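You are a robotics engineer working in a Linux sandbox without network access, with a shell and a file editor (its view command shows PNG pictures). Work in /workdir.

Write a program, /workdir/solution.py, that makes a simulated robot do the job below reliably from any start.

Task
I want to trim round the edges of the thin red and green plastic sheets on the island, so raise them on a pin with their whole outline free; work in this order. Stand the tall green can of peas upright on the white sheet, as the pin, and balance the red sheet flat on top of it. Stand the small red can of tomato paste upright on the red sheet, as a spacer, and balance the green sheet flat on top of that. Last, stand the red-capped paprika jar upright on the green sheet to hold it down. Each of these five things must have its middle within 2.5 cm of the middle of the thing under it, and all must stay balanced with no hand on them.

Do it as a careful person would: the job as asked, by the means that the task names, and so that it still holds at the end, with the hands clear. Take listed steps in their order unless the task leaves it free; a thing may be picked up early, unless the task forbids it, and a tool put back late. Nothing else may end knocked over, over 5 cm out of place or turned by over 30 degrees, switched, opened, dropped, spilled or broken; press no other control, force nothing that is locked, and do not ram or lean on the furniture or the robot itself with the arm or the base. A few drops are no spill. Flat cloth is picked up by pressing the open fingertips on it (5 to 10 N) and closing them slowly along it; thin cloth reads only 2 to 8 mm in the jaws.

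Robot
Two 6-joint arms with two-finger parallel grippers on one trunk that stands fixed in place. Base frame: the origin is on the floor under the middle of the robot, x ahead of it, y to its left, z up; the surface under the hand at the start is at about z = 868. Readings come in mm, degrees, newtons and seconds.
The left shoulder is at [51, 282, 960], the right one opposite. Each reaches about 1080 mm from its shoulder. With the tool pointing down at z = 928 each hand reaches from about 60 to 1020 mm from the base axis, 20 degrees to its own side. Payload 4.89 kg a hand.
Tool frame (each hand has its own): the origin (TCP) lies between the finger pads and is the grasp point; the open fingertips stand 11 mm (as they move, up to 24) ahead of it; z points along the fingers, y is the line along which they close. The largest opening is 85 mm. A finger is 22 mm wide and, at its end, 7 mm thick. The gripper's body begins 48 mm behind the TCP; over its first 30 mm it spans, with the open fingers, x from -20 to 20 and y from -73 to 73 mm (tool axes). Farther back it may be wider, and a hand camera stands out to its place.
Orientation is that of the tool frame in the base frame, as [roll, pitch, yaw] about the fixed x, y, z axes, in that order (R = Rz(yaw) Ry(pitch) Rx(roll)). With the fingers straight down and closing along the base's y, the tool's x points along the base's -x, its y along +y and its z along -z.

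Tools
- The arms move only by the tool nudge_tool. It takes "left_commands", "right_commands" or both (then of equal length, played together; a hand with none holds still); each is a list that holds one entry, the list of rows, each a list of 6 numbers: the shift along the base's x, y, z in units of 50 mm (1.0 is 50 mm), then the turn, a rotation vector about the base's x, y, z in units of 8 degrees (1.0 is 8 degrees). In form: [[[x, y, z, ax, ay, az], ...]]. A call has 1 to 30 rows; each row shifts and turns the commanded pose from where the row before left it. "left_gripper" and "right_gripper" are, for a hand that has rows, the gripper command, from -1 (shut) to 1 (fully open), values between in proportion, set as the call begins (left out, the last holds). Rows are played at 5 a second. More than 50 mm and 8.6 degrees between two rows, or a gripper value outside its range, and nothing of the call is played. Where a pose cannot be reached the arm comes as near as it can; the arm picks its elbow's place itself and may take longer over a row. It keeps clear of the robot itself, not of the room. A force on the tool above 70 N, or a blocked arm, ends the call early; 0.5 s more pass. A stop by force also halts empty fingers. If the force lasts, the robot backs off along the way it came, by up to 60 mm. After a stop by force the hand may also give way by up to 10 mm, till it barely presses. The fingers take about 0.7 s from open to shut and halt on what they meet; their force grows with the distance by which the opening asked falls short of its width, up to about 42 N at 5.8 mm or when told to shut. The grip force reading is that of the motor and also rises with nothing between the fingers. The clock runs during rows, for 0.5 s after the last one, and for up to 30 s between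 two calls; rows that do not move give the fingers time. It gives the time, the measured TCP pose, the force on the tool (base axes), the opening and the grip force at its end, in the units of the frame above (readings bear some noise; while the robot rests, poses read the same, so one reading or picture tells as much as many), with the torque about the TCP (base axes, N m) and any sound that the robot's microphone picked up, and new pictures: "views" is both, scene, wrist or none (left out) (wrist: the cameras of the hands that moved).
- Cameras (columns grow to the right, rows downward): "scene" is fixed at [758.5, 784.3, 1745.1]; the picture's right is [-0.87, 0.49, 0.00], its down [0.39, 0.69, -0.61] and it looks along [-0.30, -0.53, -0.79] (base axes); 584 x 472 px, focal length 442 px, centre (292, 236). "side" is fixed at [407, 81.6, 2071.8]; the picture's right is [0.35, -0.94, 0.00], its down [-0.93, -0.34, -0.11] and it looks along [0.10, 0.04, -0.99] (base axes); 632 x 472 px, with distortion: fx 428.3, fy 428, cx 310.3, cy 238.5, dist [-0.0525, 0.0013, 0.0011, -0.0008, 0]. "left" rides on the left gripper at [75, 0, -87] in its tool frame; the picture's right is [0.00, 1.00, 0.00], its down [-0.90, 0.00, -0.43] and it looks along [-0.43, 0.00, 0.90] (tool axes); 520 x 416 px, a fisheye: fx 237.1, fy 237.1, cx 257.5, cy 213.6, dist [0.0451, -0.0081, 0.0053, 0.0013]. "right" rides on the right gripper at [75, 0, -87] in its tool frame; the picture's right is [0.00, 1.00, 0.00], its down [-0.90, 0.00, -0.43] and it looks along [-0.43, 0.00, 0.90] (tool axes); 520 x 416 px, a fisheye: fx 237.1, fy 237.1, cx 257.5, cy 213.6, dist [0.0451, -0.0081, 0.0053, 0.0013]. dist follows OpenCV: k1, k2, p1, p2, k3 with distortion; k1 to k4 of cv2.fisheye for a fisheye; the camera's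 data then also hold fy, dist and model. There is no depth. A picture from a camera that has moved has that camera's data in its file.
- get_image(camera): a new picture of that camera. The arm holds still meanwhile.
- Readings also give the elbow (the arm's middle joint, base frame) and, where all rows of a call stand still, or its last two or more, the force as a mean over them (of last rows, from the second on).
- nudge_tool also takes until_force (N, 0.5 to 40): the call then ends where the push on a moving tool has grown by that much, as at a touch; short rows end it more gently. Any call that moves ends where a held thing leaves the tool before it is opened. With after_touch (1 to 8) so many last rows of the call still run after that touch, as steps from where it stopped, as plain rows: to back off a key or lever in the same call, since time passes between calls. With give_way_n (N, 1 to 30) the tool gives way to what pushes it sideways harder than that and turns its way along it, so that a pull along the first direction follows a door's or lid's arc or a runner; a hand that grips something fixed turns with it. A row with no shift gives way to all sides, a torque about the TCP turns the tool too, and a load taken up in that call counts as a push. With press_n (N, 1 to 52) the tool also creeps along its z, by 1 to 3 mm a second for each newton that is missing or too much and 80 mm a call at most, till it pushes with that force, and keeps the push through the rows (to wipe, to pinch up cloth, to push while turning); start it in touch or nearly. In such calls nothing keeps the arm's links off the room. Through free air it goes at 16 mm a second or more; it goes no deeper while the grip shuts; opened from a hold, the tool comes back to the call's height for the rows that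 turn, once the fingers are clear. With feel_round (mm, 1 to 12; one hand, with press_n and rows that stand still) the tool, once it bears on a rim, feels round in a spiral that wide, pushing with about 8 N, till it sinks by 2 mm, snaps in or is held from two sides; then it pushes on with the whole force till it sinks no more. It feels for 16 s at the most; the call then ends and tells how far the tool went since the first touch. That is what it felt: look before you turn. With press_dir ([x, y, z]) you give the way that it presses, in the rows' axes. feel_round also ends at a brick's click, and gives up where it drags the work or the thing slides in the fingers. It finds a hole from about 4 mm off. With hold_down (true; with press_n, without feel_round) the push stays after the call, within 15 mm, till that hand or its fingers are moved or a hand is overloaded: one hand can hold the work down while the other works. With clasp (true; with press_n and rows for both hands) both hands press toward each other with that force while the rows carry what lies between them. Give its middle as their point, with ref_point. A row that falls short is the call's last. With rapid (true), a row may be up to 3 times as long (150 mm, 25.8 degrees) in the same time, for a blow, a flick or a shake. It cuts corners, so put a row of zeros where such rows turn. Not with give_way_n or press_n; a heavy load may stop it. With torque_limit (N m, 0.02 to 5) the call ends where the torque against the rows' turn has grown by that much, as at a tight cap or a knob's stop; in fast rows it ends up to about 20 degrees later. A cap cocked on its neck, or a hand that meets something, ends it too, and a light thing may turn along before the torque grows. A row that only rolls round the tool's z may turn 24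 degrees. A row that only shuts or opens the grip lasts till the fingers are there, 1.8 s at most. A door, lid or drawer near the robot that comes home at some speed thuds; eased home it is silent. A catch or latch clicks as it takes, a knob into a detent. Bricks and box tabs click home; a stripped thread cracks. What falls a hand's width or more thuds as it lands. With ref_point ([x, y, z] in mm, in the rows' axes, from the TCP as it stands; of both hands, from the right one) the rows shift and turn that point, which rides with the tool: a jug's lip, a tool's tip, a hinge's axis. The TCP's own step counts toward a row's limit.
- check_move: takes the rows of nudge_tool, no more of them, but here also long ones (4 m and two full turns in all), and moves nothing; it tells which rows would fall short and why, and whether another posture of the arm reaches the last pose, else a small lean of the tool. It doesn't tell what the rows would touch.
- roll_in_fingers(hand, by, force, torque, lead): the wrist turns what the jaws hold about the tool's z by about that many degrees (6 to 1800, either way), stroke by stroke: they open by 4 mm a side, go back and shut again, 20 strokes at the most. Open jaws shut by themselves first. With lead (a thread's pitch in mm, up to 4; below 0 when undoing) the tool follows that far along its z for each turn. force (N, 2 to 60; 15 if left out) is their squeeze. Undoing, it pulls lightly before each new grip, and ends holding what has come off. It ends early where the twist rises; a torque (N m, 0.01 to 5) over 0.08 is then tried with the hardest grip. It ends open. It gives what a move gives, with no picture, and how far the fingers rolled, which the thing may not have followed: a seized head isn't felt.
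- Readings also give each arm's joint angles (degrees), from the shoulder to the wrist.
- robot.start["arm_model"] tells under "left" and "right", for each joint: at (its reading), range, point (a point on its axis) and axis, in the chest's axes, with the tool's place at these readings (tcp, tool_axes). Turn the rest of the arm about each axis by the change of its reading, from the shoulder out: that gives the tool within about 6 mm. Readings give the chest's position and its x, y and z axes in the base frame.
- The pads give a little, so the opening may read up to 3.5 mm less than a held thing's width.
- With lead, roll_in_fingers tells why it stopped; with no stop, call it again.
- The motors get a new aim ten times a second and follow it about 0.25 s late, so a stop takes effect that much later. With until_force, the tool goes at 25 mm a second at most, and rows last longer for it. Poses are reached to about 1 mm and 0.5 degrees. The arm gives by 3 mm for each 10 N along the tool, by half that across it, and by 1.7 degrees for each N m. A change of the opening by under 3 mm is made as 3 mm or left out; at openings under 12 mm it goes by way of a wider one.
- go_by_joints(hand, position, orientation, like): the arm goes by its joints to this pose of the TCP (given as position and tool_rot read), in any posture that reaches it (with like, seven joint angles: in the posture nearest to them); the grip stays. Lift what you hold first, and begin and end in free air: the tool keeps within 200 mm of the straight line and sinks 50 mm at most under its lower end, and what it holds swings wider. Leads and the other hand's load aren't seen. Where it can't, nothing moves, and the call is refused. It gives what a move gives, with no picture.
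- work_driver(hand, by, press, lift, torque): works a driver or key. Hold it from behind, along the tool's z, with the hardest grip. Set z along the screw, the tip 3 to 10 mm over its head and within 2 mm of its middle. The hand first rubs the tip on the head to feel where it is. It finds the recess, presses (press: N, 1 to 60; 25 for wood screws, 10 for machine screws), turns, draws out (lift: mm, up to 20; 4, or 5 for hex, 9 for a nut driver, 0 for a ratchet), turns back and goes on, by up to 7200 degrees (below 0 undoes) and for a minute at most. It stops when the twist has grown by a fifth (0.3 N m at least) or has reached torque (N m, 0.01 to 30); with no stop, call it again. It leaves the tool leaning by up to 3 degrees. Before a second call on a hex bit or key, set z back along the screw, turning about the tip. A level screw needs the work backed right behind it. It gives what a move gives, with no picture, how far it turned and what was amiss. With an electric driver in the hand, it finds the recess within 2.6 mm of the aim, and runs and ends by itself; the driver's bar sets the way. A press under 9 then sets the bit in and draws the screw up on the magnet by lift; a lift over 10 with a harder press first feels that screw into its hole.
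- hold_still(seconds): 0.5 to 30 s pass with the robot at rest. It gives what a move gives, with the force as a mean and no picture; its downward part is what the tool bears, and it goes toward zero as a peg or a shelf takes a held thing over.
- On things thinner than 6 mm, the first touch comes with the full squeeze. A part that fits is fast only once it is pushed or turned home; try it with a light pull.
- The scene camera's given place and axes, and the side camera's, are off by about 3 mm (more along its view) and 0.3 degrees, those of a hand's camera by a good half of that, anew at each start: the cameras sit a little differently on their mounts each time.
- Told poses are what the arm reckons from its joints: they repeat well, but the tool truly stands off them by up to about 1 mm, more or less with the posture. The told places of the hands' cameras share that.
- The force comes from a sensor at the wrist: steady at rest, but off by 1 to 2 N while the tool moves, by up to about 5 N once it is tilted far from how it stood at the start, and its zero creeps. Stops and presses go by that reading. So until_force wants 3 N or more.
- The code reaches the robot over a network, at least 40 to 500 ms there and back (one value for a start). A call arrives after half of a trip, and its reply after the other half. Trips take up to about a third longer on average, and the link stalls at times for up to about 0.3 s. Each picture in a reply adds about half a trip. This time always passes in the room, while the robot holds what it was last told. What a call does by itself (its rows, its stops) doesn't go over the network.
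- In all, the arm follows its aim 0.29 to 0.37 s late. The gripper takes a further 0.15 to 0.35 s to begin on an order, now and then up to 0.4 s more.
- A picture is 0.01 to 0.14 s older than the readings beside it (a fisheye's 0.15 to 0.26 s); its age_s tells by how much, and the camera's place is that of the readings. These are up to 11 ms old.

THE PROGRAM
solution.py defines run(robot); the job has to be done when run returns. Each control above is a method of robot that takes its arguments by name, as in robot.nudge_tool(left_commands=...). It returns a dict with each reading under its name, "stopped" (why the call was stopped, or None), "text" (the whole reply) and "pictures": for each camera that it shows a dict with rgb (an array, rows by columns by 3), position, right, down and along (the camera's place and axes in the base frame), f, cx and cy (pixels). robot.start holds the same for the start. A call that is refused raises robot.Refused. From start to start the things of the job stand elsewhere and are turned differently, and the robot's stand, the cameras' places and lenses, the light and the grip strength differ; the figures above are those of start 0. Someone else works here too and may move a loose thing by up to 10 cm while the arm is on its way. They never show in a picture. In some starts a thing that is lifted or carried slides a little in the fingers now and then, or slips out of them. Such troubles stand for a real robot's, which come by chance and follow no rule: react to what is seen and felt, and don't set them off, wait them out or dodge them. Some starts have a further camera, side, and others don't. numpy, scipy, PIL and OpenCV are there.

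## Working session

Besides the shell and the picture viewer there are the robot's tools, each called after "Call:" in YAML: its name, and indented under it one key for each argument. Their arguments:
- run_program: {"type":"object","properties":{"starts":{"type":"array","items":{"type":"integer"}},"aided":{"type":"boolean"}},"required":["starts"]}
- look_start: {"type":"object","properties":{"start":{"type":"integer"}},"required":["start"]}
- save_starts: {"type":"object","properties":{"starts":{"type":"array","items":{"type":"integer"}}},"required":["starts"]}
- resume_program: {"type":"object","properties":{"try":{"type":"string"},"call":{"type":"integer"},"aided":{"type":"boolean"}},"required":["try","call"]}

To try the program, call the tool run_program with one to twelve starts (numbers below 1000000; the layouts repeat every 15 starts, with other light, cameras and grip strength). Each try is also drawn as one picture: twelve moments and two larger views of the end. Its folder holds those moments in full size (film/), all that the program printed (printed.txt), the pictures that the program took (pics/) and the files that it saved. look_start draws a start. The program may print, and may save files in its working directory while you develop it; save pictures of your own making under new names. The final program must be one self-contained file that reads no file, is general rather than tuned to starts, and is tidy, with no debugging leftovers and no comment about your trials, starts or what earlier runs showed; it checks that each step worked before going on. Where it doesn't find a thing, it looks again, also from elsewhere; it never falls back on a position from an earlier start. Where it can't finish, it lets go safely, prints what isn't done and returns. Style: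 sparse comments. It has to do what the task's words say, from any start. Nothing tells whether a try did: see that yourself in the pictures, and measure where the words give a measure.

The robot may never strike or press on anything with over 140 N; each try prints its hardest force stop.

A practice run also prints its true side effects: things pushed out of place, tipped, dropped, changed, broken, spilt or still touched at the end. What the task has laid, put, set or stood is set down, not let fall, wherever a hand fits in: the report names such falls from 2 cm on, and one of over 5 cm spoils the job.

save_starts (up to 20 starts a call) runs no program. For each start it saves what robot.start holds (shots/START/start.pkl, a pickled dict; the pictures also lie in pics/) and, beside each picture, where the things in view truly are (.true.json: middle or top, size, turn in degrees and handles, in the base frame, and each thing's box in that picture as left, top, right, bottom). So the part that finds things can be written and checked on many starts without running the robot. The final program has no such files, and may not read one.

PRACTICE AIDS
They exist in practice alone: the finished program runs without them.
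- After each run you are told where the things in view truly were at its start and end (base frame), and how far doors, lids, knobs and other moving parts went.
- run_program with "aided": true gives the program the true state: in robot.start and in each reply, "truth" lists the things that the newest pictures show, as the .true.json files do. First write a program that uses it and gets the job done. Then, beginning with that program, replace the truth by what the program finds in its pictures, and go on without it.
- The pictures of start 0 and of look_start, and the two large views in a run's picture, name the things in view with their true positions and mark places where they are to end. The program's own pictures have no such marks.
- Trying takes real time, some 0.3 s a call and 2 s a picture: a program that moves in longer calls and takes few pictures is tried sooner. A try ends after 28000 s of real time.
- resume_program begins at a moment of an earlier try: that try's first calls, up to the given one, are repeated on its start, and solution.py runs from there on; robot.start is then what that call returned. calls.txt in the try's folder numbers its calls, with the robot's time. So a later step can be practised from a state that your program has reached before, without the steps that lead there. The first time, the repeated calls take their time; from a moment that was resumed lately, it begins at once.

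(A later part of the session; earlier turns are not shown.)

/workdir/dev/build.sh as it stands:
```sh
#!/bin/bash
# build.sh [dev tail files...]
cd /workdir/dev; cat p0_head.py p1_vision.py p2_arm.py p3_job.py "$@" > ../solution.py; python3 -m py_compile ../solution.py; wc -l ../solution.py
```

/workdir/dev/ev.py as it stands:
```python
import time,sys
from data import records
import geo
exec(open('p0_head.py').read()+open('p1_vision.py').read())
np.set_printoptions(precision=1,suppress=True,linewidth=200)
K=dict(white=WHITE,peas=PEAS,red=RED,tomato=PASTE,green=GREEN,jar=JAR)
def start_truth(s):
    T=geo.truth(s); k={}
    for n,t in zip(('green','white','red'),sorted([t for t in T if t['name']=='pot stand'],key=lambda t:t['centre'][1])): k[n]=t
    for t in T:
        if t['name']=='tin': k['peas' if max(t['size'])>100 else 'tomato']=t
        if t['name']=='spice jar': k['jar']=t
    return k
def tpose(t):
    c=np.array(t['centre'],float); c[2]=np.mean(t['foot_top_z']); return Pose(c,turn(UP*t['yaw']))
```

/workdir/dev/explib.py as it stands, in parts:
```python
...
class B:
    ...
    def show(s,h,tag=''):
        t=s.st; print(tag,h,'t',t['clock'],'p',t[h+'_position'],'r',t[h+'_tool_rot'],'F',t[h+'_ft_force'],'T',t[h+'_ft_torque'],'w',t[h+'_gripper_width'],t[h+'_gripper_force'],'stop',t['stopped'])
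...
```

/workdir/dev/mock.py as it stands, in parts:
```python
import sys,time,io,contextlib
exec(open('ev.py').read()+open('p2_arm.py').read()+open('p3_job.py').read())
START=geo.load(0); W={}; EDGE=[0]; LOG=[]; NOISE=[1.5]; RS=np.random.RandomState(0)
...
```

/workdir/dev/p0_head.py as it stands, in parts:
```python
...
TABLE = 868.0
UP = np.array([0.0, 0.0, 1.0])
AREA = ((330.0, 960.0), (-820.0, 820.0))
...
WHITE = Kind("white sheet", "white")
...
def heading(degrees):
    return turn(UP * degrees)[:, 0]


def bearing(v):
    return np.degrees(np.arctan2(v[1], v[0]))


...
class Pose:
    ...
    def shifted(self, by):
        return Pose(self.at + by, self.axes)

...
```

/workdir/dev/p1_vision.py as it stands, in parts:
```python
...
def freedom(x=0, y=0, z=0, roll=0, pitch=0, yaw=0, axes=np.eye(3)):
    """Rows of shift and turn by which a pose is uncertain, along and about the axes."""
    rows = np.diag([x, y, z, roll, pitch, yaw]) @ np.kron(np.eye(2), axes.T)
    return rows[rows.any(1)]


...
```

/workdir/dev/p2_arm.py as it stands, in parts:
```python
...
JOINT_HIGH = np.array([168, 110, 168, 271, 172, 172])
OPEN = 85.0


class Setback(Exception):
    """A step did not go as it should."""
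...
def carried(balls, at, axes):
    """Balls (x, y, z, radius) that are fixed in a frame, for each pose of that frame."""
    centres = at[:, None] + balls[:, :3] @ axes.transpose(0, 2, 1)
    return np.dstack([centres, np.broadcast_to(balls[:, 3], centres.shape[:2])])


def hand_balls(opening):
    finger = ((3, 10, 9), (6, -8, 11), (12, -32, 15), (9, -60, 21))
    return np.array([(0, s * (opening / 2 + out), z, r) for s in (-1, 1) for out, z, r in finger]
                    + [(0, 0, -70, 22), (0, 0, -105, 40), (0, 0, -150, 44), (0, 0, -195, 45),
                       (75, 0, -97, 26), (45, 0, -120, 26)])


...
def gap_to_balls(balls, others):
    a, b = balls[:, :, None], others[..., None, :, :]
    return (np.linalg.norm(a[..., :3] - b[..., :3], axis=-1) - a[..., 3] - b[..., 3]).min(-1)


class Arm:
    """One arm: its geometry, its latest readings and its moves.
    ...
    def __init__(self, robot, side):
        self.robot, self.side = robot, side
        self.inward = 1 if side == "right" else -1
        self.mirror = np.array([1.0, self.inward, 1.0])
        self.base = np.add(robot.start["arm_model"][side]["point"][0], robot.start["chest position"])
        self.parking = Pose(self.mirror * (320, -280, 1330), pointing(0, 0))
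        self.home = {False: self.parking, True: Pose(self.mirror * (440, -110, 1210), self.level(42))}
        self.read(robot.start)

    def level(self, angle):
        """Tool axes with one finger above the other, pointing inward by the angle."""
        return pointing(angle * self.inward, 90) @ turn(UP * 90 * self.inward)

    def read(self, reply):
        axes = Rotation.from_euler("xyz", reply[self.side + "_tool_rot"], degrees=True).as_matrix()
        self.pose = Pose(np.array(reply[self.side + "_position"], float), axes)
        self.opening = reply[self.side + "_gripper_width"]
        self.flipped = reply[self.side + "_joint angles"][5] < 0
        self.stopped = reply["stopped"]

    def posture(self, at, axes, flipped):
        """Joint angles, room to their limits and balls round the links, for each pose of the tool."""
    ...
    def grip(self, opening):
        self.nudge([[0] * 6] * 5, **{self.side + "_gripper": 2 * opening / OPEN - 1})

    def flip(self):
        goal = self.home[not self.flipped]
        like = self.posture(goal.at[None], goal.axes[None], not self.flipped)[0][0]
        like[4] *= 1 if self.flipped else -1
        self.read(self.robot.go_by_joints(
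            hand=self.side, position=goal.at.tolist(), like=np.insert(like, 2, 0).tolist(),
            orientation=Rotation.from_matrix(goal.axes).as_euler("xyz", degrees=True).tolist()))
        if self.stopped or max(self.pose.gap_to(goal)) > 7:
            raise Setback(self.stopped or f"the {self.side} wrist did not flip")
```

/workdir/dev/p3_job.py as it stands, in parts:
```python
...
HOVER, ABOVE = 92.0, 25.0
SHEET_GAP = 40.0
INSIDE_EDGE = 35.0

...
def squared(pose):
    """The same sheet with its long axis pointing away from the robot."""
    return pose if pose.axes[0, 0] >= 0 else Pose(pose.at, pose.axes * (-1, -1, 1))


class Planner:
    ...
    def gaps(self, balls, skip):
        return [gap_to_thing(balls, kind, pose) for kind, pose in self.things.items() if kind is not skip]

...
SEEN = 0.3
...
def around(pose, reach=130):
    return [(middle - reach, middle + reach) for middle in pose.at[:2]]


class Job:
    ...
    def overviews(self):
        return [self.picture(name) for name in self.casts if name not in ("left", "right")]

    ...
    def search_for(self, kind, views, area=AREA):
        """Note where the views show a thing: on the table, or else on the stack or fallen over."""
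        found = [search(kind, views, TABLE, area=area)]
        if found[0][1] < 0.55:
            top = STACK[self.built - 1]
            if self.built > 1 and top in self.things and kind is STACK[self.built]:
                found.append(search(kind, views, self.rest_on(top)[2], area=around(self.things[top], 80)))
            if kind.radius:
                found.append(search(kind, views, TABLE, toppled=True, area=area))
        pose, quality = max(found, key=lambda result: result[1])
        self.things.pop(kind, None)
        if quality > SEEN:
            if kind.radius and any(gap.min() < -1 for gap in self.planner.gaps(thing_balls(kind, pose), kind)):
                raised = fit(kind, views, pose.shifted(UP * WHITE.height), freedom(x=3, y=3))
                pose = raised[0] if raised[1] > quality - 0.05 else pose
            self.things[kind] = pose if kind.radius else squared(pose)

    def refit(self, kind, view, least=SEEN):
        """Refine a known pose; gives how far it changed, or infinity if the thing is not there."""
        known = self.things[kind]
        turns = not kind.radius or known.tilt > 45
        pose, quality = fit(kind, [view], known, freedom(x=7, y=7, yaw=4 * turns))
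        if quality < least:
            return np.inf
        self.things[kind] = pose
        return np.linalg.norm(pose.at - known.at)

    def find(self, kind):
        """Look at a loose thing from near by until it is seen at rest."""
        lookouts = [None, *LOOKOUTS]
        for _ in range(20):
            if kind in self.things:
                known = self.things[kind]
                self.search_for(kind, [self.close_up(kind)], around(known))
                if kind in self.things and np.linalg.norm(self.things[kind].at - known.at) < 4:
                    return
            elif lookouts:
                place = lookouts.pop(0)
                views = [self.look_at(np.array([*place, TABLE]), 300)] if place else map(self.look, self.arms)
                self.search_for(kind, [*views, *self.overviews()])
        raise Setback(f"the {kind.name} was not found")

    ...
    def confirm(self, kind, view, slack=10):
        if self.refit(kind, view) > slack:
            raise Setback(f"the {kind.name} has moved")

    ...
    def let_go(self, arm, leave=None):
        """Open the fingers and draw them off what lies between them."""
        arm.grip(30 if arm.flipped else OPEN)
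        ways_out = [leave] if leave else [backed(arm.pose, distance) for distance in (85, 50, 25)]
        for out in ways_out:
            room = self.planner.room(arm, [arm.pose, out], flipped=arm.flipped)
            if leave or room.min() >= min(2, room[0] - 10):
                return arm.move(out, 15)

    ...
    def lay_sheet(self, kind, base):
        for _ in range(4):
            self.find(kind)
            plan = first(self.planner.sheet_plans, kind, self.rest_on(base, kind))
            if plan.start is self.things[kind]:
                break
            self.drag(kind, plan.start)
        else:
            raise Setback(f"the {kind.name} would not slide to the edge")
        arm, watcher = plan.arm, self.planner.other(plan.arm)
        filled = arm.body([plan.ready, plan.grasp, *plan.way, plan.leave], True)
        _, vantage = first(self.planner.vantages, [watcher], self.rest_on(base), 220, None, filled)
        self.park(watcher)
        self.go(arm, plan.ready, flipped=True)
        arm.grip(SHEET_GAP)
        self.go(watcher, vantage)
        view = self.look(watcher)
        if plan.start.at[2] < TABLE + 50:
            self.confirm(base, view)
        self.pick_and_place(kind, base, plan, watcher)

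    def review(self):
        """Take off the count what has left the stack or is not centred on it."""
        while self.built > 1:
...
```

```bash
cd /workdir/dev && python3 - <<'E'
s=open('p2_arm.py').read()
s=s.replace("(440, -110, 1210), self.level(42))","(400, -100, 1210), self.level(54))"); open('p2_arm.py','w').write(s)
s=open('p3_job.py').read()
old=s[s.index("        if quality > SEEN:\n            if kind.radius and any"):s.index("    def find(")]
new='''        if quality > SEEN:
            foot = np.array([*pose.at[:2], TABLE + 3, 0])
            if pose.at[2] < TABLE + 60 and any(gap < 0 for gap in self.planner.gaps(foot, kind)):
                pose, _ = fit(kind, views, pose.shifted(UP * WHITE.height), freedom(x=3, y=3))
            self.things[kind] = pose if kind.radius else squared(pose)

    def refit(self, kind, view):
        """Refine a known pose; gives how far it changed, or infinity if the thing is not there."""
        known = self.things[kind]
        turns = not kind.radius or known.tilt > 45
        pose, quality = fit(kind, [view], known, freedom(x=7, y=7, yaw=4 * turns))
        if kind is WHITE:
            elsewhere = search(kind, [view], TABLE, area=around(known))
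            pose, quality = elsewhere if elsewhere[1] > quality + 0.1 else (pose, quality)
        if quality < SEEN:
            return np.inf
        self.things[kind] = pose
        return np.linalg.norm(pose.at - known.at)

'''
s=s.replace(old,new)
s=s.replace('''            self.confirm(base, view)
        self.pick''','''            self.confirm(base, view)
        seen, quality = fit(kind, [view, *self.overviews()], plan.start, freedom(x=10, y=10, yaw=4))
        if quality < SEEN or np.linalg.norm(seen.at - plan.start.at) > 20:
            raise Setback(f"the {kind.name} has moved")
        self.pick''')
open('p3_job.py','w').write(s)
E
cat > tail_log.py <<'E'


# dev logging
import time as _time, pickle as _pickle, traceback as _tb
np.set_printoptions(precision=1, suppress=True, linewidth=200)
_log = open("log.txt", "w"); _state = dict(clock=0, pics=0, calls=0); _run = run
def _say(*a): print(f"[{_state['calls']} t{_state['clock']:.0f}]", *a, file=_log, flush=True)
class _Spy:
    def __init__(s, r): s._r = r; s.start = r.start; s.Refused = r.Refused
    def __getattr__(s, name):
        def call(**k):
            out = getattr(s._r, name)(**k); _state['calls'] += 1
            _state['clock'] = out.get('clock', _state['clock'])
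            if out.get('stopped') and name != 'get_image':
                h = 'left' if 'left_commands' in k or k.get('hand') == 'left' else 'right'
                _say('   stop', h, out[h + '_position'], out[h + '_ft_force'], out[h + '_gripper_width'], out['stopped'][:75])
            return out
        return call
def _wrap(cls, name, show):
    f = getattr(cls, name)
    def g(self, *a, **k):
        _say(name, show(self, *a, **k)); return f(self, *a, **k)
    setattr(cls, name, g)
_fit, _search = fit, search
def fit(kind, views, guess, free):
    p, q = _fit(kind, views, guess, free)
    if not _state.get('in'): _say('   fit', kind.name, p.at, 'd', p.at - guess.at, f'yaw {bearing(p.axes[:, 0]):.0f} tilt {p.tilt:.0f} q {q:.2f}')
    return p, q
def search(kind, views, floor, toppled=False, area=AREA):
    _state['in'] = 1; p, q = _search(kind, views, floor, toppled, area); _state['in'] = 0
    _say('   search', kind.name, len(views), 'lying' if toppled else int(floor), p and p.at, p and f'{bearing(p.axes[:, 2 if toppled else 0]):.0f}', f'q {q:.2f}'); return p, q
_wrap(Job, 'transfer', lambda s, kind, base, plan, w: f"{kind.name} {plan.arm.side} lean {180 - plan.grasp.tilt:.0f} edge {s.planner.edge} way {[list(map(int, p.at)) for p in plan.way]}")
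_wrap(Job, 'drag', lambda s, kind, goal: f"{kind.name} {goal.at}")
_wrap(Job, 'put_back', lambda s, arm, kind, trail: f"{kind.name} {arm.opening}")
_wrap(Job, 'review', lambda s: s.built)
_init = Setback.__init__
def _sb(self, *a): _say('SETBACK', str(a[0])[:90]); _init(self, *a)
Setback.__init__ = _sb
def run(robot):
    _run(_Spy(robot)); print('clock', _state['clock'], 'calls', _state['calls'])
E
python3 mock.py real "range(15)" | cut -c1-300; ./build.sh tail_log.py
```

```text
bad 0
1016 ../solution.py
```

Call:
run_program:
  starts: [0]

```text
start 0: the program ran to its end; ended at 368 s after 211 calls; force stops 0; side effects: none; picture: runs/005_start0/film.png
truly, at the start (base frame, mm): tin middle [570.0, 147.0, 922.0], turned -92.0 degrees; pot stand middle [631.0, -4.0, 871.0], turned 178.0 degrees; pot stand middle [592.0, 293.0, 871.0], turned 0.0 degrees; tin middle [576.0, 604.0, 903.0], turned -178.0 degrees; pot stand middle [648.0, -208.0, 871.0], turned 0.0 degrees; spice jar middle [617.0, -509.0, 915.0], turned -92.0 degrees
truly, at the end (base frame, mm): tin middle [633.0, -5.0, 928.0], turned -92.0 degrees; pot stand middle [631.0, -4.0, 871.0], turned 178.0 degrees; pot stand middle [633.0, -5.0, 985.0], turned 0.0 degrees; tin middle [635.0, -5.0, 1023.0], turned -178.0 degrees; pot stand middle [633.0, -5.0, 1061.0], turned 0.0 degrees; spice jar middle [636.0, -6.0, 1111.0], turned -92.0 degrees
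truly, parts that move: bowl cupboard left door turns from 0 (shut) to 105 (open) degrees: 0 at the start, 0 to 0 on the way, 0 at the end; tool chest third drawer slides from 0 (shut) to 224 (open) mm: 0 at the start, 0 to 0 on the way, 0 at the end; bowl cupboard right door turns from 0 (shut) to 105 (open) degrees: 0 at the start, 0 to 0 on the way, 0 at the end
Setback: the hand met something on its way to the paprika jar
clock 368.1 calls 211
```

View /workdir/runs/005_start0/film.png

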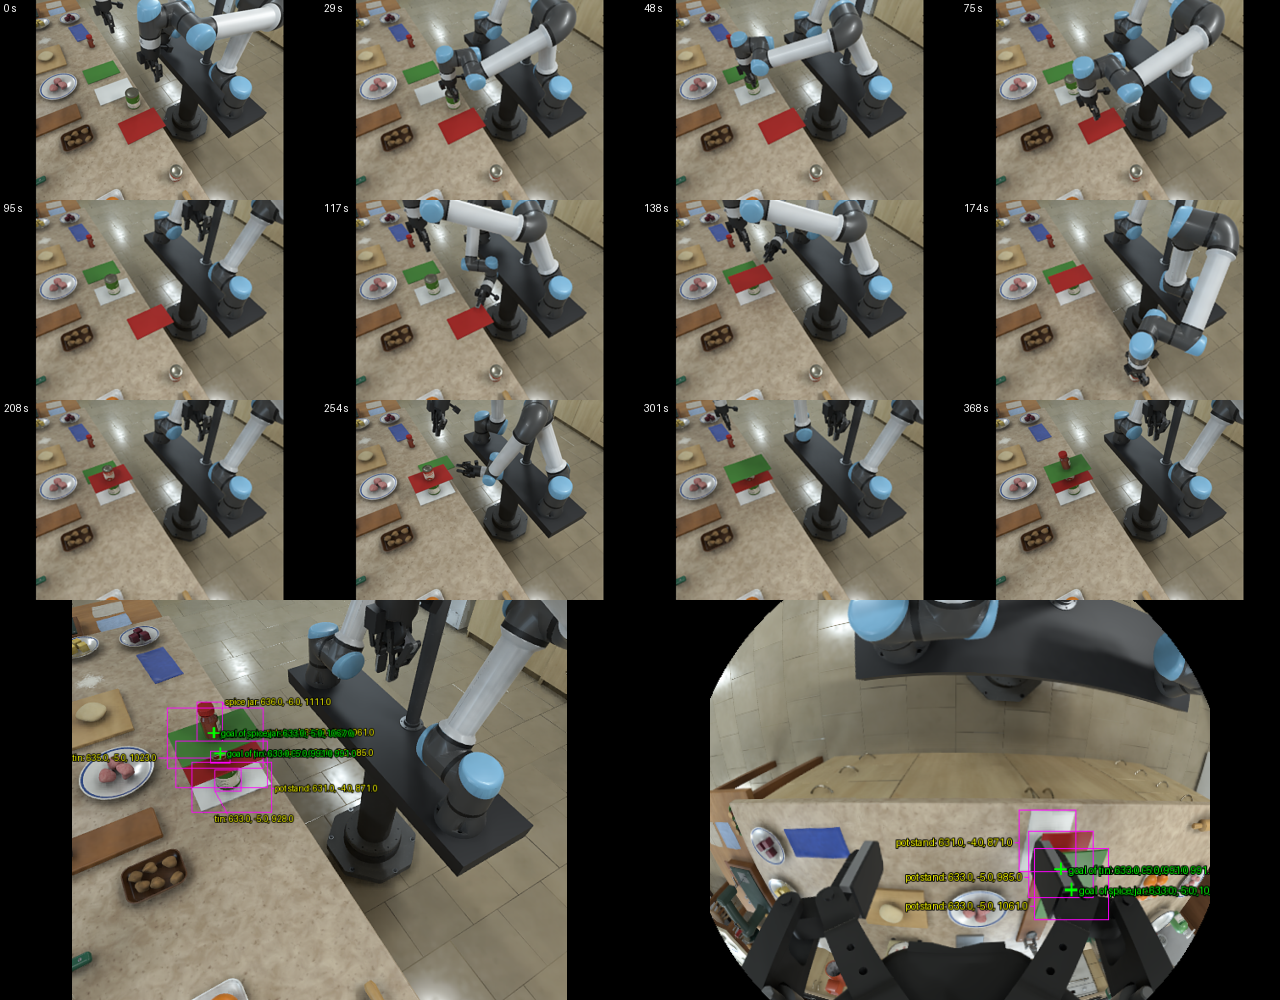

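```bash
cd /workdir/runs/005_start0 && sed 's/can of //; s/the force on the tool //; s/ sheet//' log.txt | cut -c1-150 | tail -48
```

```text
[82 t152]    fit red [632.1  -7.3 985. ] d [0.4 2.4 0. ] yaw 1 tilt 0 q 0.86
[87 t162]    search tomato paste 1 868 [574.9 601.9 903. ] 0 q 0.70
[92 t167]    search tomato paste 1 868 [575.2 601.7 903. ] 0 q 0.71
[94 t169]    fit tomato paste [575.2 601.7 903. ] d [-0.  0.  0.] yaw 0 tilt 0 q 0.71
[98 t175]    fit tomato paste [575.2 601.6 903. ] d [ 0.  -0.1  0. ] yaw 0 tilt 0 q 0.77
[98 t175] transfer tomato paste left lean 0 edge 504.0 way [[575, 601, 976], [632, 167, 976], [632, 167, 1061], [632, -7, 1061]]
[102 t181]    fit tomato paste [573.3 599.6 966.5] d [-2.1 -2.5  3. ] yaw 0 tilt 0 q 0.84
[105 t187]    fit tomato paste [631.9 165.7 965.2] d [-1.4 -2.4  1.7] yaw 0 tilt 0 q 0.80
[108 t191]    fit tomato paste [ 631.7  165.7 1050.7] d [-1.2 -2.1  1.1] yaw 0 tilt 1 q 0.84
[111 t195]    fit tomato paste [ 631.7  -10.2 1048.6] d [ 0.1 -2.9  0.2] yaw 0 tilt 0 q 0.77
[111 t195]    fit red [634.2  -8.2 985. ] d [ 2.1 -0.9  0. ] yaw 1 tilt 0 q 0.49
[113 t200]    stop left [634.1, -5.6, 1035.3] [0.1, -0.3, -1.3] 52.8 stopped in row 16 (left hand): changed by as much as 
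[115 t205] review 4
[119 t213]    fit tomato paste [ 635.3   -6.7 1023. ] d [1.1 1.5 0. ] yaw 0 tilt 0 q 0.70
[119 t213]    fit red [633.3  -7.1 985. ] d [-0.9  1.1  0. ] yaw 0 tilt 0 q 0.76
[122 t217]    search green 1 868 [ 647.5 -210.4  871. ] -180 q 0.83
[122 t217] drag green [ 539.  -210.4  871. ]
[126 t221]    fit green [ 648.6 -210.   871. ] d [1.2 0.5 0. ] yaw -0 tilt 0 q 0.76
[128 t225]    stop right [682.8, -210.4, 897.6] [-0.3, -0.3, 1.2] 30.0 stopped in row 3 (right hand): changed by as much as 
[135 t236]    search green 1 868 [ 540.  -210.5  871. ] 0 q 0.81
[143 t254]    fit tomato paste [ 635.1   -7.7 1023. ] d [-0.2 -1.   0. ] yaw 0 tilt 0 q 0.70
[145 t254]    fit green [ 541.2 -210.8  871. ] d [ 1.1 -0.3  0. ] yaw 0 tilt 0 q 0.75
[147 t259] transfer green left lean 90 edge 504.0 way [[458, -155, 1086], [553, 48, 1086]]
[151 t266]    fit green [ 541.  -209.5 1085.5] d [ 0.7 -0.2  0. ] yaw 0 tilt 0 q 0.74
[154 t270]    fit green [ 638.1   -7.4 1085.9] d [ 2.4 -0.6  0. ] yaw 0 tilt 1 q 0.70
[156 t276]    stop left [550.7, 47.9, 1060.3] [0.4, -0.1, -1.1] 6.0 stopped in row 17 (left hand): changed by as much as 
[158 t280] review 5
[164 t292]    fit green [ 634.6   -7.8 1061. ] d [-0.5 -0.   0. ] yaw 0 tilt 1 q 0.78
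[167 t298]    search paprika jar 1 868 [ 617.6 -510.4  915.5] 0 q 0.85
[170 t301]    search paprika jar 1 868 [ 617.8 -510.5  915.5] 0 q 0.85
[173 t304]    fit paprika jar [ 617.3 -510.1  915.5] d [-0.5  0.4  0. ] yaw 0 tilt 0 q 0.86
[175 t307]    stop right [617.8, -510.4, 986.5] [-0.7, -0.2, 1.0] 30.0 stopped in row 4 (right hand): changed by as much as 
[175 t307] SETBACK the hand met something on its way to the paprika jar
[177 t312] review 5
[180 t317]    fit green [ 634.8   -7.9 1061. ] d [ 0.2 -0.2  0. ] yaw 0 tilt 1 q 0.78
[183 t323]    search paprika jar 1 868 [ 617.8 -510.6  915.5] 0 q 0.86
[186 t326]    fit paprika jar [ 616.9 -510.1  915.5] d [-0.9  0.5  0. ] yaw 0 tilt 0 q 0.86
[190 t332]    fit paprika jar [ 618.2 -509.6  915.5] d [1.3 0.5 0. ] yaw 0 tilt 0 q 0.71
[190 t332] transfer paprika jar right lean 0 edge 504.0 way [[617, -510, 993], [634, -182, 993], [634, -182, 1154], [634, -7, 1154]]
[194 t338]    fit paprika jar [ 616.6 -511.5  973.5] d [-1.6 -0.8 -0.2] yaw 1 tilt 0 q 0.79
[197 t344]    fit paprika jar [ 632.2 -184.3  975.5] d [-2.5 -0.5  0.4] yaw 1 tilt 0 q 0.68
[200 t348]    fit paprika jar [ 633.7 -182.7 1135.8] d [-1.6 -0.5  0.2] yaw 0 tilt 0 q 0.74
[203 t352]    fit paprika jar [ 633.5   -8.6 1135.1] d [-1.3 -0.3 -0.3] yaw 1 tilt 0 q 0.60
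[203 t352]    fit green [ 634.9   -6.9 1061. ] d [0.1 1.  0. ] yaw 0 tilt 1 q 0.48
[205 t357]    stop right [636.7, -6.3, 1130.4] [-0.7, -0.1, 1.0] 48.0 stopped in row 15 (right hand): changed by as much as
[207 t362] review 6
[210 t364]    fit paprika jar [ 635.8   -7.7 1111.5] d [ 1.  -0.8  0. ] yaw 1 tilt 0 q 0.83
[210 t364]    fit green [ 633.4   -7.4 1061. ] d [-1.4 -0.5  0. ] yaw 0 tilt 1 q 0.82
```

```bash
cd /workdir/dev && python3 - <<'E'
s=open('p3_job.py').read()
s=s.replace("SHEET_GAP = 40.0\n","")
s=s.replace("        arm.grip(SHEET_GAP)\n","")
s=s.replace("        arm.grip(30 if arm.flipped else OPEN)\n","        arm.open()\n")
open('p3_job.py','w').write(s)
s=open('p2_arm.py').read()
s=s.replace("OPEN = 85.0\n","OPEN, SHEET_GAP = 85.0, 40.0\n")
s=s.replace('''    def flip(self):''','''    def open(self):
        self.grip(SHEET_GAP if self.flipped else OPEN)

    def flip(self):''')
s=s.replace('''wrist did not flip")
''','''wrist did not flip")
        self.open()
''')
open('p2_arm.py','w').write(s)
E
cat > res.py <<'E'
import sys,glob,re
for d in sorted(glob.glob(f'/workdir/runs/{sys.argv[1]}_start*'),key=lambda d:int(d.split('start')[-1])):
    L=open(d+'/log.txt').read().splitlines()
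    print(d.split('_')[-1],[re.sub(r'\] SETBACK','',l)[1:70] for l in L if 'SETBACK' in l])
E
python3 mock.py real "range(15)" | cut -c1-300; ./build.sh tail_log.py
```

```text
bad 0
1018 ../solution.py
```

Call:
run_program:
  starts: [1,2,4,7,11,13]

```text
start 1: the program ran to its end; ended at 342 s after 225 calls; force stops 0; side effects: none; picture: runs/006_start1/film.png
truly, at the start (base frame, mm): tin middle [714.0, 315.0, 922.0], turned -88.0 degrees; pot stand middle [610.0, 112.0, 871.0], turned 0.0 degrees; pot stand middle [548.0, 270.0, 871.0], turned 0.0 degrees; tin middle [641.0, 527.0, 903.0], turned -176.0 degrees; pot stand middle [628.0, -55.0, 871.0], turned 0.0 degrees; spice jar middle [646.0, -216.0, 915.0], turned -102.0 degrees; walnut middle [814.0, 333.0, 883.0], turned 12.0 degrees; orange half middle [819.0, 529.0, 889.0], turned 20.0 degrees; walnut middle [817.0, 281.0, 886.0], turned 4.0 degrees; walnut middle [860.0, 323.0, 886.0], turned 6.0 degrees; orange half middle [819.0, 611.0, 889.0], turned 48.0 degrees; nut dish middle [860.0, 302.0, 880.0], turned 0.0 degrees
truly, at the end (base frame, mm): tin middle [611.0, 112.0, 928.0], turned -87.0 degrees; pot stand middle [610.0, 112.0, 871.0], turned 0.0 degrees; pot stand middle [610.0, 112.0, 985.0], turned 0.0 degrees; tin middle [610.0, 284.0, 903.0], turned 179.0 degrees; pot stand middle [628.0, -55.0, 871.0], turned 0.0 degrees; spice jar middle [646.0, -216.0, 915.0], turned -102.0 degrees
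truly, parts that move: nut cracker lever turns from 0 (shut) to 62 (open) degrees: -0 at the start, -0 to -0 on the way, -0 at the end; bowl cupboard left door turns from 0 (shut) to 105 (open) degrees: 0 at the start, 0 to 0 on the way, 0 at the end; tool chest top drawer slides from 0 (shut) to 224 (open) mm: 0 at the start, 0 to 0 on the way, 0 at the end
Setback: stopped in row 3 (left hand): the held thing left the tool; the commanded pose is now the measured o
Setback: stopped in row 4 (left hand): the held thing left the tool; the commanded pose is now the measured o
Setback: no safe way was found
Setback: no safe way was found
Setback: no safe way was found
Setback: no safe way was found
Setback: no safe way was found
Setback: no safe way was found
Setback: no safe way was found
Not done: the can of tomato paste is not on the red sheet.
Not done: the green sheet is not on the can of tomato paste.
Not done: the paprika jar is not on the green sheet.
clock 342.1 calls 225

start 2: the program ran to its end; ended at 383 s after 222 calls; force stops 0; side effects: none; picture: runs/006_start2/film.png
truly, at the start (base frame, mm): tin middle [660.0, 50.0, 922.0], turned 0.0 degrees; pot stand middle [559.0, -102.0, 871.0], turned -172.0 degrees; pot stand middle [572.0, 170.0, 871.0], turned 0.0 degrees; tin middle [687.0, 324.0, 903.0], turned 110.0 degrees; pot stand middle [541.0, -291.0, 871.0], turned 0.0 degrees; spice jar middle [638.0, -541.0, 915.0], turned 140.0 degrees; ball of mince middle [794.0, -280.0, 895.0], turned -96.0 degrees; ball of mince middle [816.0, -333.0, 895.0], turned 82.0 degrees; plate middle [820.0, -300.0, 879.0], turned 0.0 degrees; ball of mince middle [850.0, -287.0, 895.0], turned 73.0 degrees; walnut middle [764.0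, 141.0, 883.0], turned 12.0 degrees; walnut middle [767.0, 89.0, 886.0], turned 4.0 degrees; walnut middle [810.0, 131.0, 886.0], turned 6.0 degrees; nut dish middle [810.0, 110.0, 880.0], turned 0.0 degrees; walnut middle [815.0, 81.0, 884.0], turned 4.0 degrees; walnut middle [845.0, 122.0, 884.0], turned -12.0 degrees
truly, at the end (base frame, mm): tin middle [561.0, -103.0, 928.0], turned 0.0 degrees; pot stand middle [559.0, -102.0, 871.0], turned -172.0 degrees; pot stand middle [560.0, -103.0, 985.0], turned -15.0 degrees; tin middle [563.0, -103.0, 1023.0], turned 112.0 degrees; pot stand middle [563.0, -102.0, 1061.0], turned 0.0 degrees; spice jar middle [566.0, -103.0, 1111.0], turned 140.0 degrees
truly, parts that move: nut cracker lever turns from 0 (shut) to 62 (open) degrees: -0 at the start, -0 to -0 on the way, -0 at the end; dial scale needle turns from -15 (shut) to 310 (open) degrees: 0.1 at the start, 0.1 to 0.1 on the way, 0.1 at the end
Setback: the can of tomato paste has moved
clock 383.0 calls 222

start 4: the program ran to its end; ended at 296 s after 190 calls; force stops 0; side effects: none; picture: runs/006_start4/film.png
truly, at the start (base frame, mm): tin middle [454.0, 255.0, 922.0], turned 147.0 degrees; pot stand middle [539.0, 80.0, 871.0], turned -13.0 degrees; pot stand middle [511.0, 429.0, 871.0], turned 0.0 degrees; tin middle [580.0, 569.0, 903.0], turned 49.0 degrees; pot stand middle [495.0, -155.0, 871.0], turned 0.0 degrees; spice jar middle [532.0, -497.0, 915.0], turned -40.0 degrees; orange half middle [769.0, 529.0, 889.0], turned 20.0 degrees; walnut middle [764.0, 327.0, 883.0], turned 12.0 degrees; walnut middle [767.0, 275.0, 886.0], turned 4.0 degrees; orange half middle [769.0, 611.0, 889.0], turned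 48.0 degrees; walnut middle [810.0, 317.0, 886.0], turned 6.0 degrees; small tray middle [810.0, 570.0, 874.0], turned 0.0 degrees; nut dish middle [810.0, 296.0, 880.0], turned 0.0 degrees; ball of mince middle [794.0, -94.0, 895.0], turned -96.0 degrees; walnut middle [815.0, 267.0, 884.0], turned 4.0 degrees; orange half middle [851.0, 529.0, 889.0], turned 32.0 degrees
truly, at the end (base frame, mm): tin middle [539.0, 80.0, 928.0], turned 147.0 degrees; pot stand middle [539.0, 80.0, 871.0], turned -13.0 degrees; pot stand middle [539.0, 80.0, 985.0], turned 0.0 degrees; tin middle [541.0, 80.0, 1023.0], turned 50.0 degrees; pot stand middle [541.0, 80.0, 1061.0], turned 1.0 degrees; spice jar middle [543.0, 81.0, 1111.0], turned -43.0 degrees
truly, parts that move: nut cracker lever turns from 0 (shut) to 62 (open) degrees: -0 at the start, -0 to -0 on the way, -0 at the end
clock 296.0 calls 190

start 7: the program ran to its end; ended at 386 s after 218 calls; force stops 0; side effects: none; picture: runs/006_start7/film.png
truly, at the start (base frame, mm): tin middle [733.0, 383.0, 922.0], turned 3.0 degrees; pot stand middle [629.0, 158.0, 871.0], turned 19.0 degrees; pot stand middle [528.0, 425.0, 871.0], turned 0.0 degrees; tin middle [538.0, 580.0, 903.0], turned -156.0 degrees; pot stand middle [610.0, -151.0, 871.0], turned 0.0 degrees; spice jar middle [673.0, -344.0, 915.0], turned -124.0 degrees; rolling pin middle [534.0, 830.0, 894.0], turned 90.0 degrees; orange half middle [819.0, 529.0, 889.0], turned 20.0 degrees; orange half middle [819.0, 611.0, 889.0], turned 48.0 degrees; ball of mince middle [844.0, -83.0, 895.0], turned -96.0 degrees; small tray middle [860.0, 570.0, 874.0], turned 0.0 degrees
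truly, at the end (base frame, mm): tin middle [629.0, 157.0, 928.0], turned 5.0 degrees; pot stand middle [629.0, 158.0, 871.0], turned 19.0 degrees; pot stand middle [630.0, 157.0, 985.0], turned -2.0 degrees; tin middle [631.0, 157.0, 1023.0], turned -155.0 degrees; pot stand middle [630.0, 156.0, 1061.0], turned 1.0 degrees; spice jar middle [630.0, 158.0, 1111.0], turned -123.0 degrees
truly, parts that move: nut cracker lever turns from 0 (shut) to 62 (open) degrees: -0 at the start, -0 to -0 on the way, -0 at the end; tool chest top drawer slides from 0 (shut) to 224 (open) mm: 0 at the start, 0 to 0 on the way, 0 at the end; tool chest third drawer slides from 0 (shut) to 224 (open) mm: 0 at the start, 0 to 0 on the way, 0 at the end
Setback: the hand met something on its way to the can of peas
clock 386.2 calls 218

start 11: the program ran to its end; ended at 851 s after 554 calls; force stops 0; side effects: none; picture: runs/006_start11/film.png
truly, at the start (base frame, mm): tin middle [710.0, 227.0, 922.0], turned 0.0 degrees; pot stand middle [630.0, 73.0, 871.0], turned -177.0 degrees; pot stand middle [564.0, 352.0, 871.0], turned 0.0 degrees; tin middle [723.0, 663.0, 903.0], turned 86.0 degrees; pot stand middle [606.0, -113.0, 871.0], turned 0.0 degrees; spice jar middle [829.0, -324.0, 915.0], turned -78.0 degrees; walnut middle [814.0, 318.0, 883.0], turned 12.0 degrees; walnut middle [817.0, 266.0, 886.0], turned 4.0 degrees; orange half middle [819.0, 529.0, 889.0], turned 20.0 degrees; walnut middle [860.0, 308.0, 886.0], turned 6.0 degrees; nut dish middle [860.0, 287.0, 880.0], turned 0.0 degrees; walnut middle [865.0, 258.0, 884.0], turned 4.0 degrees; orange half middle [819.0, 611.0, 889.0], turned 48.0 degrees
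truly, at the end (base frame, mm): tin middle [630.0, 73.0, 928.0], turned 0.0 degrees; pot stand middle [630.0, 73.0, 871.0], turned -177.0 degrees; pot stand middle [630.0, 73.0, 985.0], turned 0.0 degrees; tin middle [631.0, 73.0, 1023.0], turned 85.0 degrees; pot stand middle [631.0, 73.0, 1061.0], turned 0.0 degrees; spice jar middle [832.0, -308.0, 915.0], turned -81.0 degrees
truly, parts that move: nut cracker lever turns from 0 (shut) to 62 (open) degrees: -0 at the start, -0 to -0 on the way, -0 at the end; bowl cupboard left door turns from 0 (shut) to 105 (open) degrees: 0 at the start, 0 to 0 on the way, 0 at the end; tool chest top drawer slides from 0 (shut) to 224 (open) mm: 0 at the start, 0 to 0 on the way, 0 at the end; dial scale pan slides from -1 (shut) to 20 (open) mm: 0 at the start, 0 to 0 on the way, 0 at the end; patty press lever turns from 0 (shut) to 80 (open) degrees: -0 at the start, -0 to -0 on the way, -0 at the end; dial scale needle turns from -15 (shut) to 310 (open) degrees: 0.1 at the start, 0.1 to 0.1 on the way, 0.1 at the end
Setback: no support was felt
Setback: no support was felt
Setback: no support was felt
Setback: no support was felt
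Setback: no support was felt
Setback: no support was felt
Setback: no support was felt
Setback: no support was felt
Not done: the paprika jar is not on the green sheet.
clock 850.8 calls 554

start 13: the program ran to its end; ended at 170 s after 105 calls; force stops 0; side effects: none; picture: runs/006_start13/film.png
truly, at the start (base frame, mm): tin middle [660.0, 150.0, 922.0], turned 0.0 degrees; pot stand middle [511.0, -195.0, 871.0], turned 149.0 degrees; pot stand middle [532.0, 273.0, 871.0], turned 0.0 degrees; tin middle [612.0, 598.0, 903.0], turned -130.0 degrees; pot stand middle [525.0, -428.0, 871.0], turned 0.0 degrees; spice jar middle [682.0, -364.0, 915.0], turned 96.0 degrees; walnut middle [764.0, 241.0, 883.0], turned 12.0 degrees; walnut middle [767.0, 189.0, 886.0], turned 4.0 degrees
truly, at the end (base frame, mm): tin middle [510.0, -196.0, 928.0], turned 0.0 degrees; pot stand middle [511.0, -195.0, 871.0], turned 150.0 degrees; pot stand middle [510.0, -195.0, 985.0], turned -30.0 degrees; tin middle [612.0, 598.0, 903.0], turned -130.0 degrees; pot stand middle [525.0, -428.0, 871.0], turned 0.0 degrees; spice jar middle [682.0, -364.0, 915.0], turned 96.0 degrees; ball of mince middle [794.0, -180.0, 895.0], turned -96.0 degrees
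truly, parts that move: nut cracker lever turns from 0 (shut) to 62 (open) degrees: -0 at the start, -0 to -0 on the way, -0 at the end
Setback: the can of peas is not in the fingers
Setback: the right arm fell short
Setback: no safe way was found
Setback: no safe way was found
Setback: no safe way was found
Setback: no safe way was found
Setback: no safe way was found
Setback: no safe way was found
Setback: no safe way was found
Not done: the red sheet is not on the can of peas.
Not done: the can of tomato paste is not on the red sheet.
Not done: the green sheet is not on the can of tomato paste.
Not done: the paprika jar is not on the green sheet.
clock 169.5 calls 105
```

```bash
cd /workdir/runs && f(){ sed 's/can of //; s/the force on the tool //; s/ sheet//; s/stopped in //; s/changed by as much.*/touch/' | cut -c1-135; }; echo == 1; grep -A22 -m1 "transfer can of tomato" 006_start1/log.txt | f; echo == 11; grep -A9 -m1 "transfer paprika" 006_start11/log.txt | f; echo == 13; sed -n '9,100p' 006_start13/log.txt | grep -v "review" | grep -B5 -A1 -m3 SETBACK | f; echo == 7;  grep -B3 -m1 SETBACK 006_start7/log.txt | f; grep -A8 -m1 SETBACK 006_start7/log.txt | grep peas | f
```

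```text
== 1
[119 t167] transfer tomato paste left lean 0 edge 448.0 way [[639, 528, 976], [609, 287, 976], [609, 287, 1061], [609, 112, 1061]]
[123 t172]    fit tomato paste [639.2 528.9 962.7] d [ 0.2  1.2 -0.7] yaw 0 tilt 0 q 0.79
[126 t176]    fit tomato paste [609.7 288.4 963.9] d [ 0.6  1.4 -0.6] yaw 0 tilt 0 q 0.76
[127 t178]    stop left [609.2, 287.6, 1061.9] [-0.2, -0.1, 0.7] 42.8 row 4 (left hand): the held thing left the tool; the commanded p
[127 t178] SETBACK row 4 (left hand): the held thing left the tool; the commanded pose is now the 
[127 t178] put_back tomato paste 42.8
[129 t179] SETBACK the tomato paste is not in the fingers
[131 t184] review 3
[134 t187]    fit red [609.1 112.2 985. ] d [-0.3 -0.1  0. ] yaw -0 tilt 0 q 0.93
[140 t190]    search tomato paste 4 868 [605.6 289.  903. ] 0 q 0.28
[140 t190]    search tomato paste 4 988 [ 682.8  159.1 1023. ] 0 q 0.13
[140 t190]    search tomato paste 4 lying [518.7 162.3 894.5] 81 q 0.46
[140 t190]    fit tomato paste [520.1 161.6 900.5] d [ 1.3 -0.7  0. ] yaw 81 tilt 90 q 0.46
[143 t201]    search tomato paste 1 868 [632.  41. 903.] 0 q 0.09
[143 t201]    search tomato paste 1 988 [ 580.7   85.9 1023. ] 0 q 0.11
[143 t201]    search tomato paste 1 lying [631.9  22.2 894.5] -119 q 0.48
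[146 t205]    search tomato paste 1 868 [696.3 126.1 903. ] 0 q 0.05
[146 t205]    search tomato paste 1 988 [ 653.4   53.7 1023. ] 0 q 0.12
[146 t205]    search tomato paste 1 lying [760.1 158.7 894.5] -56 q 0.53
[149 t209]    search tomato paste 1 868 [756.9 156.1 903. ] 0 q 0.13
[149 t209]    search tomato paste 1 988 [ 689.9   94.2 1023. ] 0 q 0.12
[149 t209]    search tomato paste 1 lying [628.7 189.2 894.5] -92 q 0.28
[154 t213]    search tomato paste 3 868 [607.3 288.4 903. ] 0 q 0.30
== 11
[183 t286] transfer paprika jar right lean 20 edge 448.0 way [[828, -322, 993], [676, -94, 993], [676, -94, 1154], [631, 74, 1154]]
[187 t291]    fit paprika jar [ 829.2 -319.7  963.9] d [  1.5   2.8 -12. ] yaw -0 tilt 0 q 0.39
[190 t296]    fit paprika jar [681.6 -94.6 975.1] d [  5.9   1.8 -13.3] yaw -0 tilt 0 q 0.43
[193 t299]    fit paprika jar [ 686.9  -94.9 1134.8] d [ 10.8   0.6 -14.7] yaw 0 tilt 0 q 0.44
[196 t303]    fit paprika jar [ 642.2   74.1 1136.6] d [ 11.6   0.8 -15.4] yaw -0 tilt 0 q 0.42
[196 t303]    fit green [ 630.6   75.1 1061. ] d [-0.8  0.9  0. ] yaw -0 tilt 0 q 0.68
[198 t309] SETBACK no support was felt
[198 t309] put_back paprika jar 47.6
[207 t326]    stop right [826.9, -321.4, 932.9] [-0.9, 0.2, 1.4] 47.6 row 19 (right hand): touch
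[209 t330] review 5
== 13
[8 t18]    search peas 1 868 [657.  150.7 922. ] 0 q 0.69
[11 t21]    search peas 1 868 [656.9 150.8 922. ] 0 q 0.70
[13 t22]    fit peas [656.8 150.8 922. ] d [-0.   0.1  0. ] yaw 0 tilt 0 q 0.70
[17 t28]    fit peas [656.4 150.8 922. ] d [-0.5  0.   0. ] yaw 0 tilt 0 q 0.63
[17 t28] transfer peas left lean 0 edge 396.0 way [[656, 150, 1014], [509, -193, 1014], [509, -193, 985]]
[21 t33] SETBACK the peas is not in the fingers
[21 t33] put_back peas 0.0
[23 t35] SETBACK the peas is not in the fingers
[29 t46]    search white 1 868 [ 509.8 -194.1  871. ] 149 q 0.95
--
[90 t139]    fit red [433.6 266.1 871. ] d [ 0.9 -6.7  0. ] yaw -2 tilt 0 q 0.77
[92 t144] transfer red right lean 90 edge 396.0 way [[350, 217, 1010], [411, -201, 1010]]
[96 t150]    fit red [ 435.   268.6 1009.2] d [ 4.2 -5.2  0. ] yaw -3 tilt 0 q 0.01
[99 t156]    fit red [ 509.6 -193.9 1009.7] d [ 0.6 -0.5  0. ] yaw -29 tilt 0 q 0.77
[101 t161]    stop right [409.6, -200.5, 984.6] [4.0, 2.0, -1.4] 6.0 row 16 (right hand): touch
[104 t166] SETBACK the right arm fell short
[105 t170] SETBACK no safe way was found
== 7
[10 t31]    search peas 1 868 [732.8 381.7 922. ] 0 q 0.79
[12 t33]    fit peas [732.7 382.1 922. ] d [-0.1  0.3  0. ] yaw 0 tilt 0 q 0.78
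[14 t38]    stop left [732.6, 382.9, 986.9] [-0.2, -0.1, 0.5] 85.1 row 8 (left hand): touch
[14 t38] SETBACK the hand met something on its way to the peas
[14 t38] SETBACK the hand met something on its way to the peas
[22 t50]    search peas 1 868 [705. 443. 922.] 0 q 0.76
[25 t53]    search peas 1 868 [705.3 442.3 922. ] 0 q 0.74
[27 t55]    fit peas [705.3 443.9 922. ] d [-0.   1.6  0. ] yaw 0 tilt 0 q 0.75
[31 t62]    fit peas [705.5 443.6 922. ] d [ 0.2 -0.3  0. ] yaw 0 tilt 0 q 0.79
[31 t62] transfer peas left lean 0 edge 454.0 way [[705, 442, 1014], [629, 156, 1014], [629, 156, 985]]
[35 t67]    fit peas [705.2 441.1 981.4] d [ 0.3 -0.4 -0.4] yaw 0 tilt 0 q 0.78
```

```bash
cd /workdir/runs && ls 006_start11/pics | sed -n '1,3p;55,70p' | tr '\n' ' '; echo; sed -n '100,106p' 006_start13/calls.txt | cut -c1-420; tail -n +75 006_start1/log.txt | grep -v search | grep -v review | head -14 | cut -c1-150
```

```text
000_left.json 000_left.png 000_right.json 132_left.json 132_left.png 135_left.json 135_left.png 139_left.json 139_left.png 142_left.json 142_left.png 150_left.json 150_left.png 155_right.json 155_right.png 159_right.json 159_right.png 170_right.json 170_right.png 
100 157.1 s nudge_tool
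101 161.0 s nudge_tool
102 163.4 s nudge_tool
103 164.9 s nudge_tool
104 165.9 s nudge_tool
105 169.5 s nudge_tool
[154 t213]    fit can of tomato paste [ 630.4 -217.3  900.5] d [-2.2  3.5  0. ] yaw 21 tilt 90 q 0.47
[167 t235] SETBACK no safe way was found
[171 t243]    fit red sheet [609.3 112.4 985. ] d [0.2 0.1 0. ] yaw -0 tilt 0 q 0.93
[175 t251] SETBACK no safe way was found
[179 t259]    fit red sheet [608.9 112.5 985. ] d [-0.4  0.2  0. ] yaw -0 tilt 0 q 0.92
[192 t275] SETBACK no safe way was found
[196 t283]    fit red sheet [608.8 112.2 985. ] d [-0.1 -0.3  0. ] yaw -0 tilt 0 q 0.93
[200 t290] SETBACK no safe way was found
[204 t299]    fit red sheet [609.2 112.5 985. ] d [0.4 0.3 0. ] yaw -0 tilt 0 q 0.92
[208 t306] SETBACK no safe way was found
[212 t314]    fit red sheet [609.1 112.1 985. ] d [-0.  -0.4  0. ] yaw -0 tilt 0 q 0.93
[216 t322] SETBACK no safe way was found
[220 t330]    fit red sheet [609.2 112.3 985. ] d [0.  0.1 0. ] yaw -0 tilt 0 q 0.92
[224 t338] SETBACK no safe way was found
```

```bash
cd /workdir/runs && ls 006_start11/pics | grep -E "^(17|18|19)._.*png" | tr '\n' ' '; ls 006_start13/film 006_start13; python3 - <<'E'
from PIL import Image
import glob
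fs=['006_start11/pics/183_right.png','006_start11/pics/193_right.png']
import os
ims=[Image.open(f) for f in fs if os.path.exists(f)]+[Image.open(sorted(glob.glob('006_start13/film/*'))[11]).resize((515,416))]
o=Image.new('RGB',(sum(i.width for i in ims),416)); x=0
for i in ims: o.paste(i,(x,0)); x+=i.width
o.save('/tmp/v.png')
E
```

```text
170_right.png 179_right.png 180_scene.png 181_side.png 187_right.png 191_right.png 006_start13:
calls.txt
film
film.png
log.txt
pics
printed.txt
solution.py

006_start13/film:
00_0s.png
01_14s.png
02_32s.png
03_43s.png
04_57s.png
05_70s.png
06_87s.png
07_100s.png
08_118s.png
09_133s.png
10_157s.png
11_170s.png
```

View /tmp/v.png

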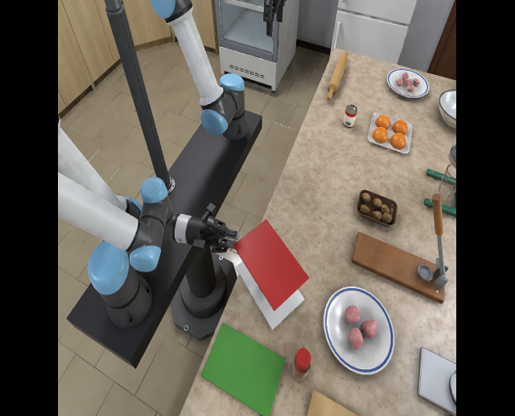

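```bash
cd /workdir/dev && cat > tail_probe.py <<'E'


def run(robot):
    np.set_printoptions(precision=0, suppress=True, linewidth=200)
    import pickle
    st = dict(robot.start); st.setdefault("chest position", [0, 0, 960.])
    st.setdefault("arm_model", {s: {"point": [[60, y, 0]]} for s, y in (("left", 420), ("right", -420))})
    class R: start = st
    a = Arm(R, "right"); print(a.pose.at, st["right_joint angles"], list(robot.start)[:30].count("arm_model"))
    for ang in (-50, -20, 12, 30, 45, 70):
        d = -heading(ang) * 10
        r = robot.check_move(right_commands=[[[*(d / 50), 0, 0, 0]] * 12])
        at = a.pose.at + d * np.arange(1, 13)[:, None]; axes = np.repeat(a.pose.axes[None], 12, 0)
        q, room, links = a.posture(at, axes, True); hand = carried(hand_balls(40), at, axes)
        print(ang, r["text"][:330].replace("\n", " "))
        print("   joint", room[1::2], "hand", gap_to_balls(hand, links[:, :11]).min(1)[1::2], "wrist", gap_to_balls(links[:, 11:], links[:, :5]).min(1)[1::2], q[7])
E
./build.sh tail_probe.py
```

```text
994 ../solution.py
```

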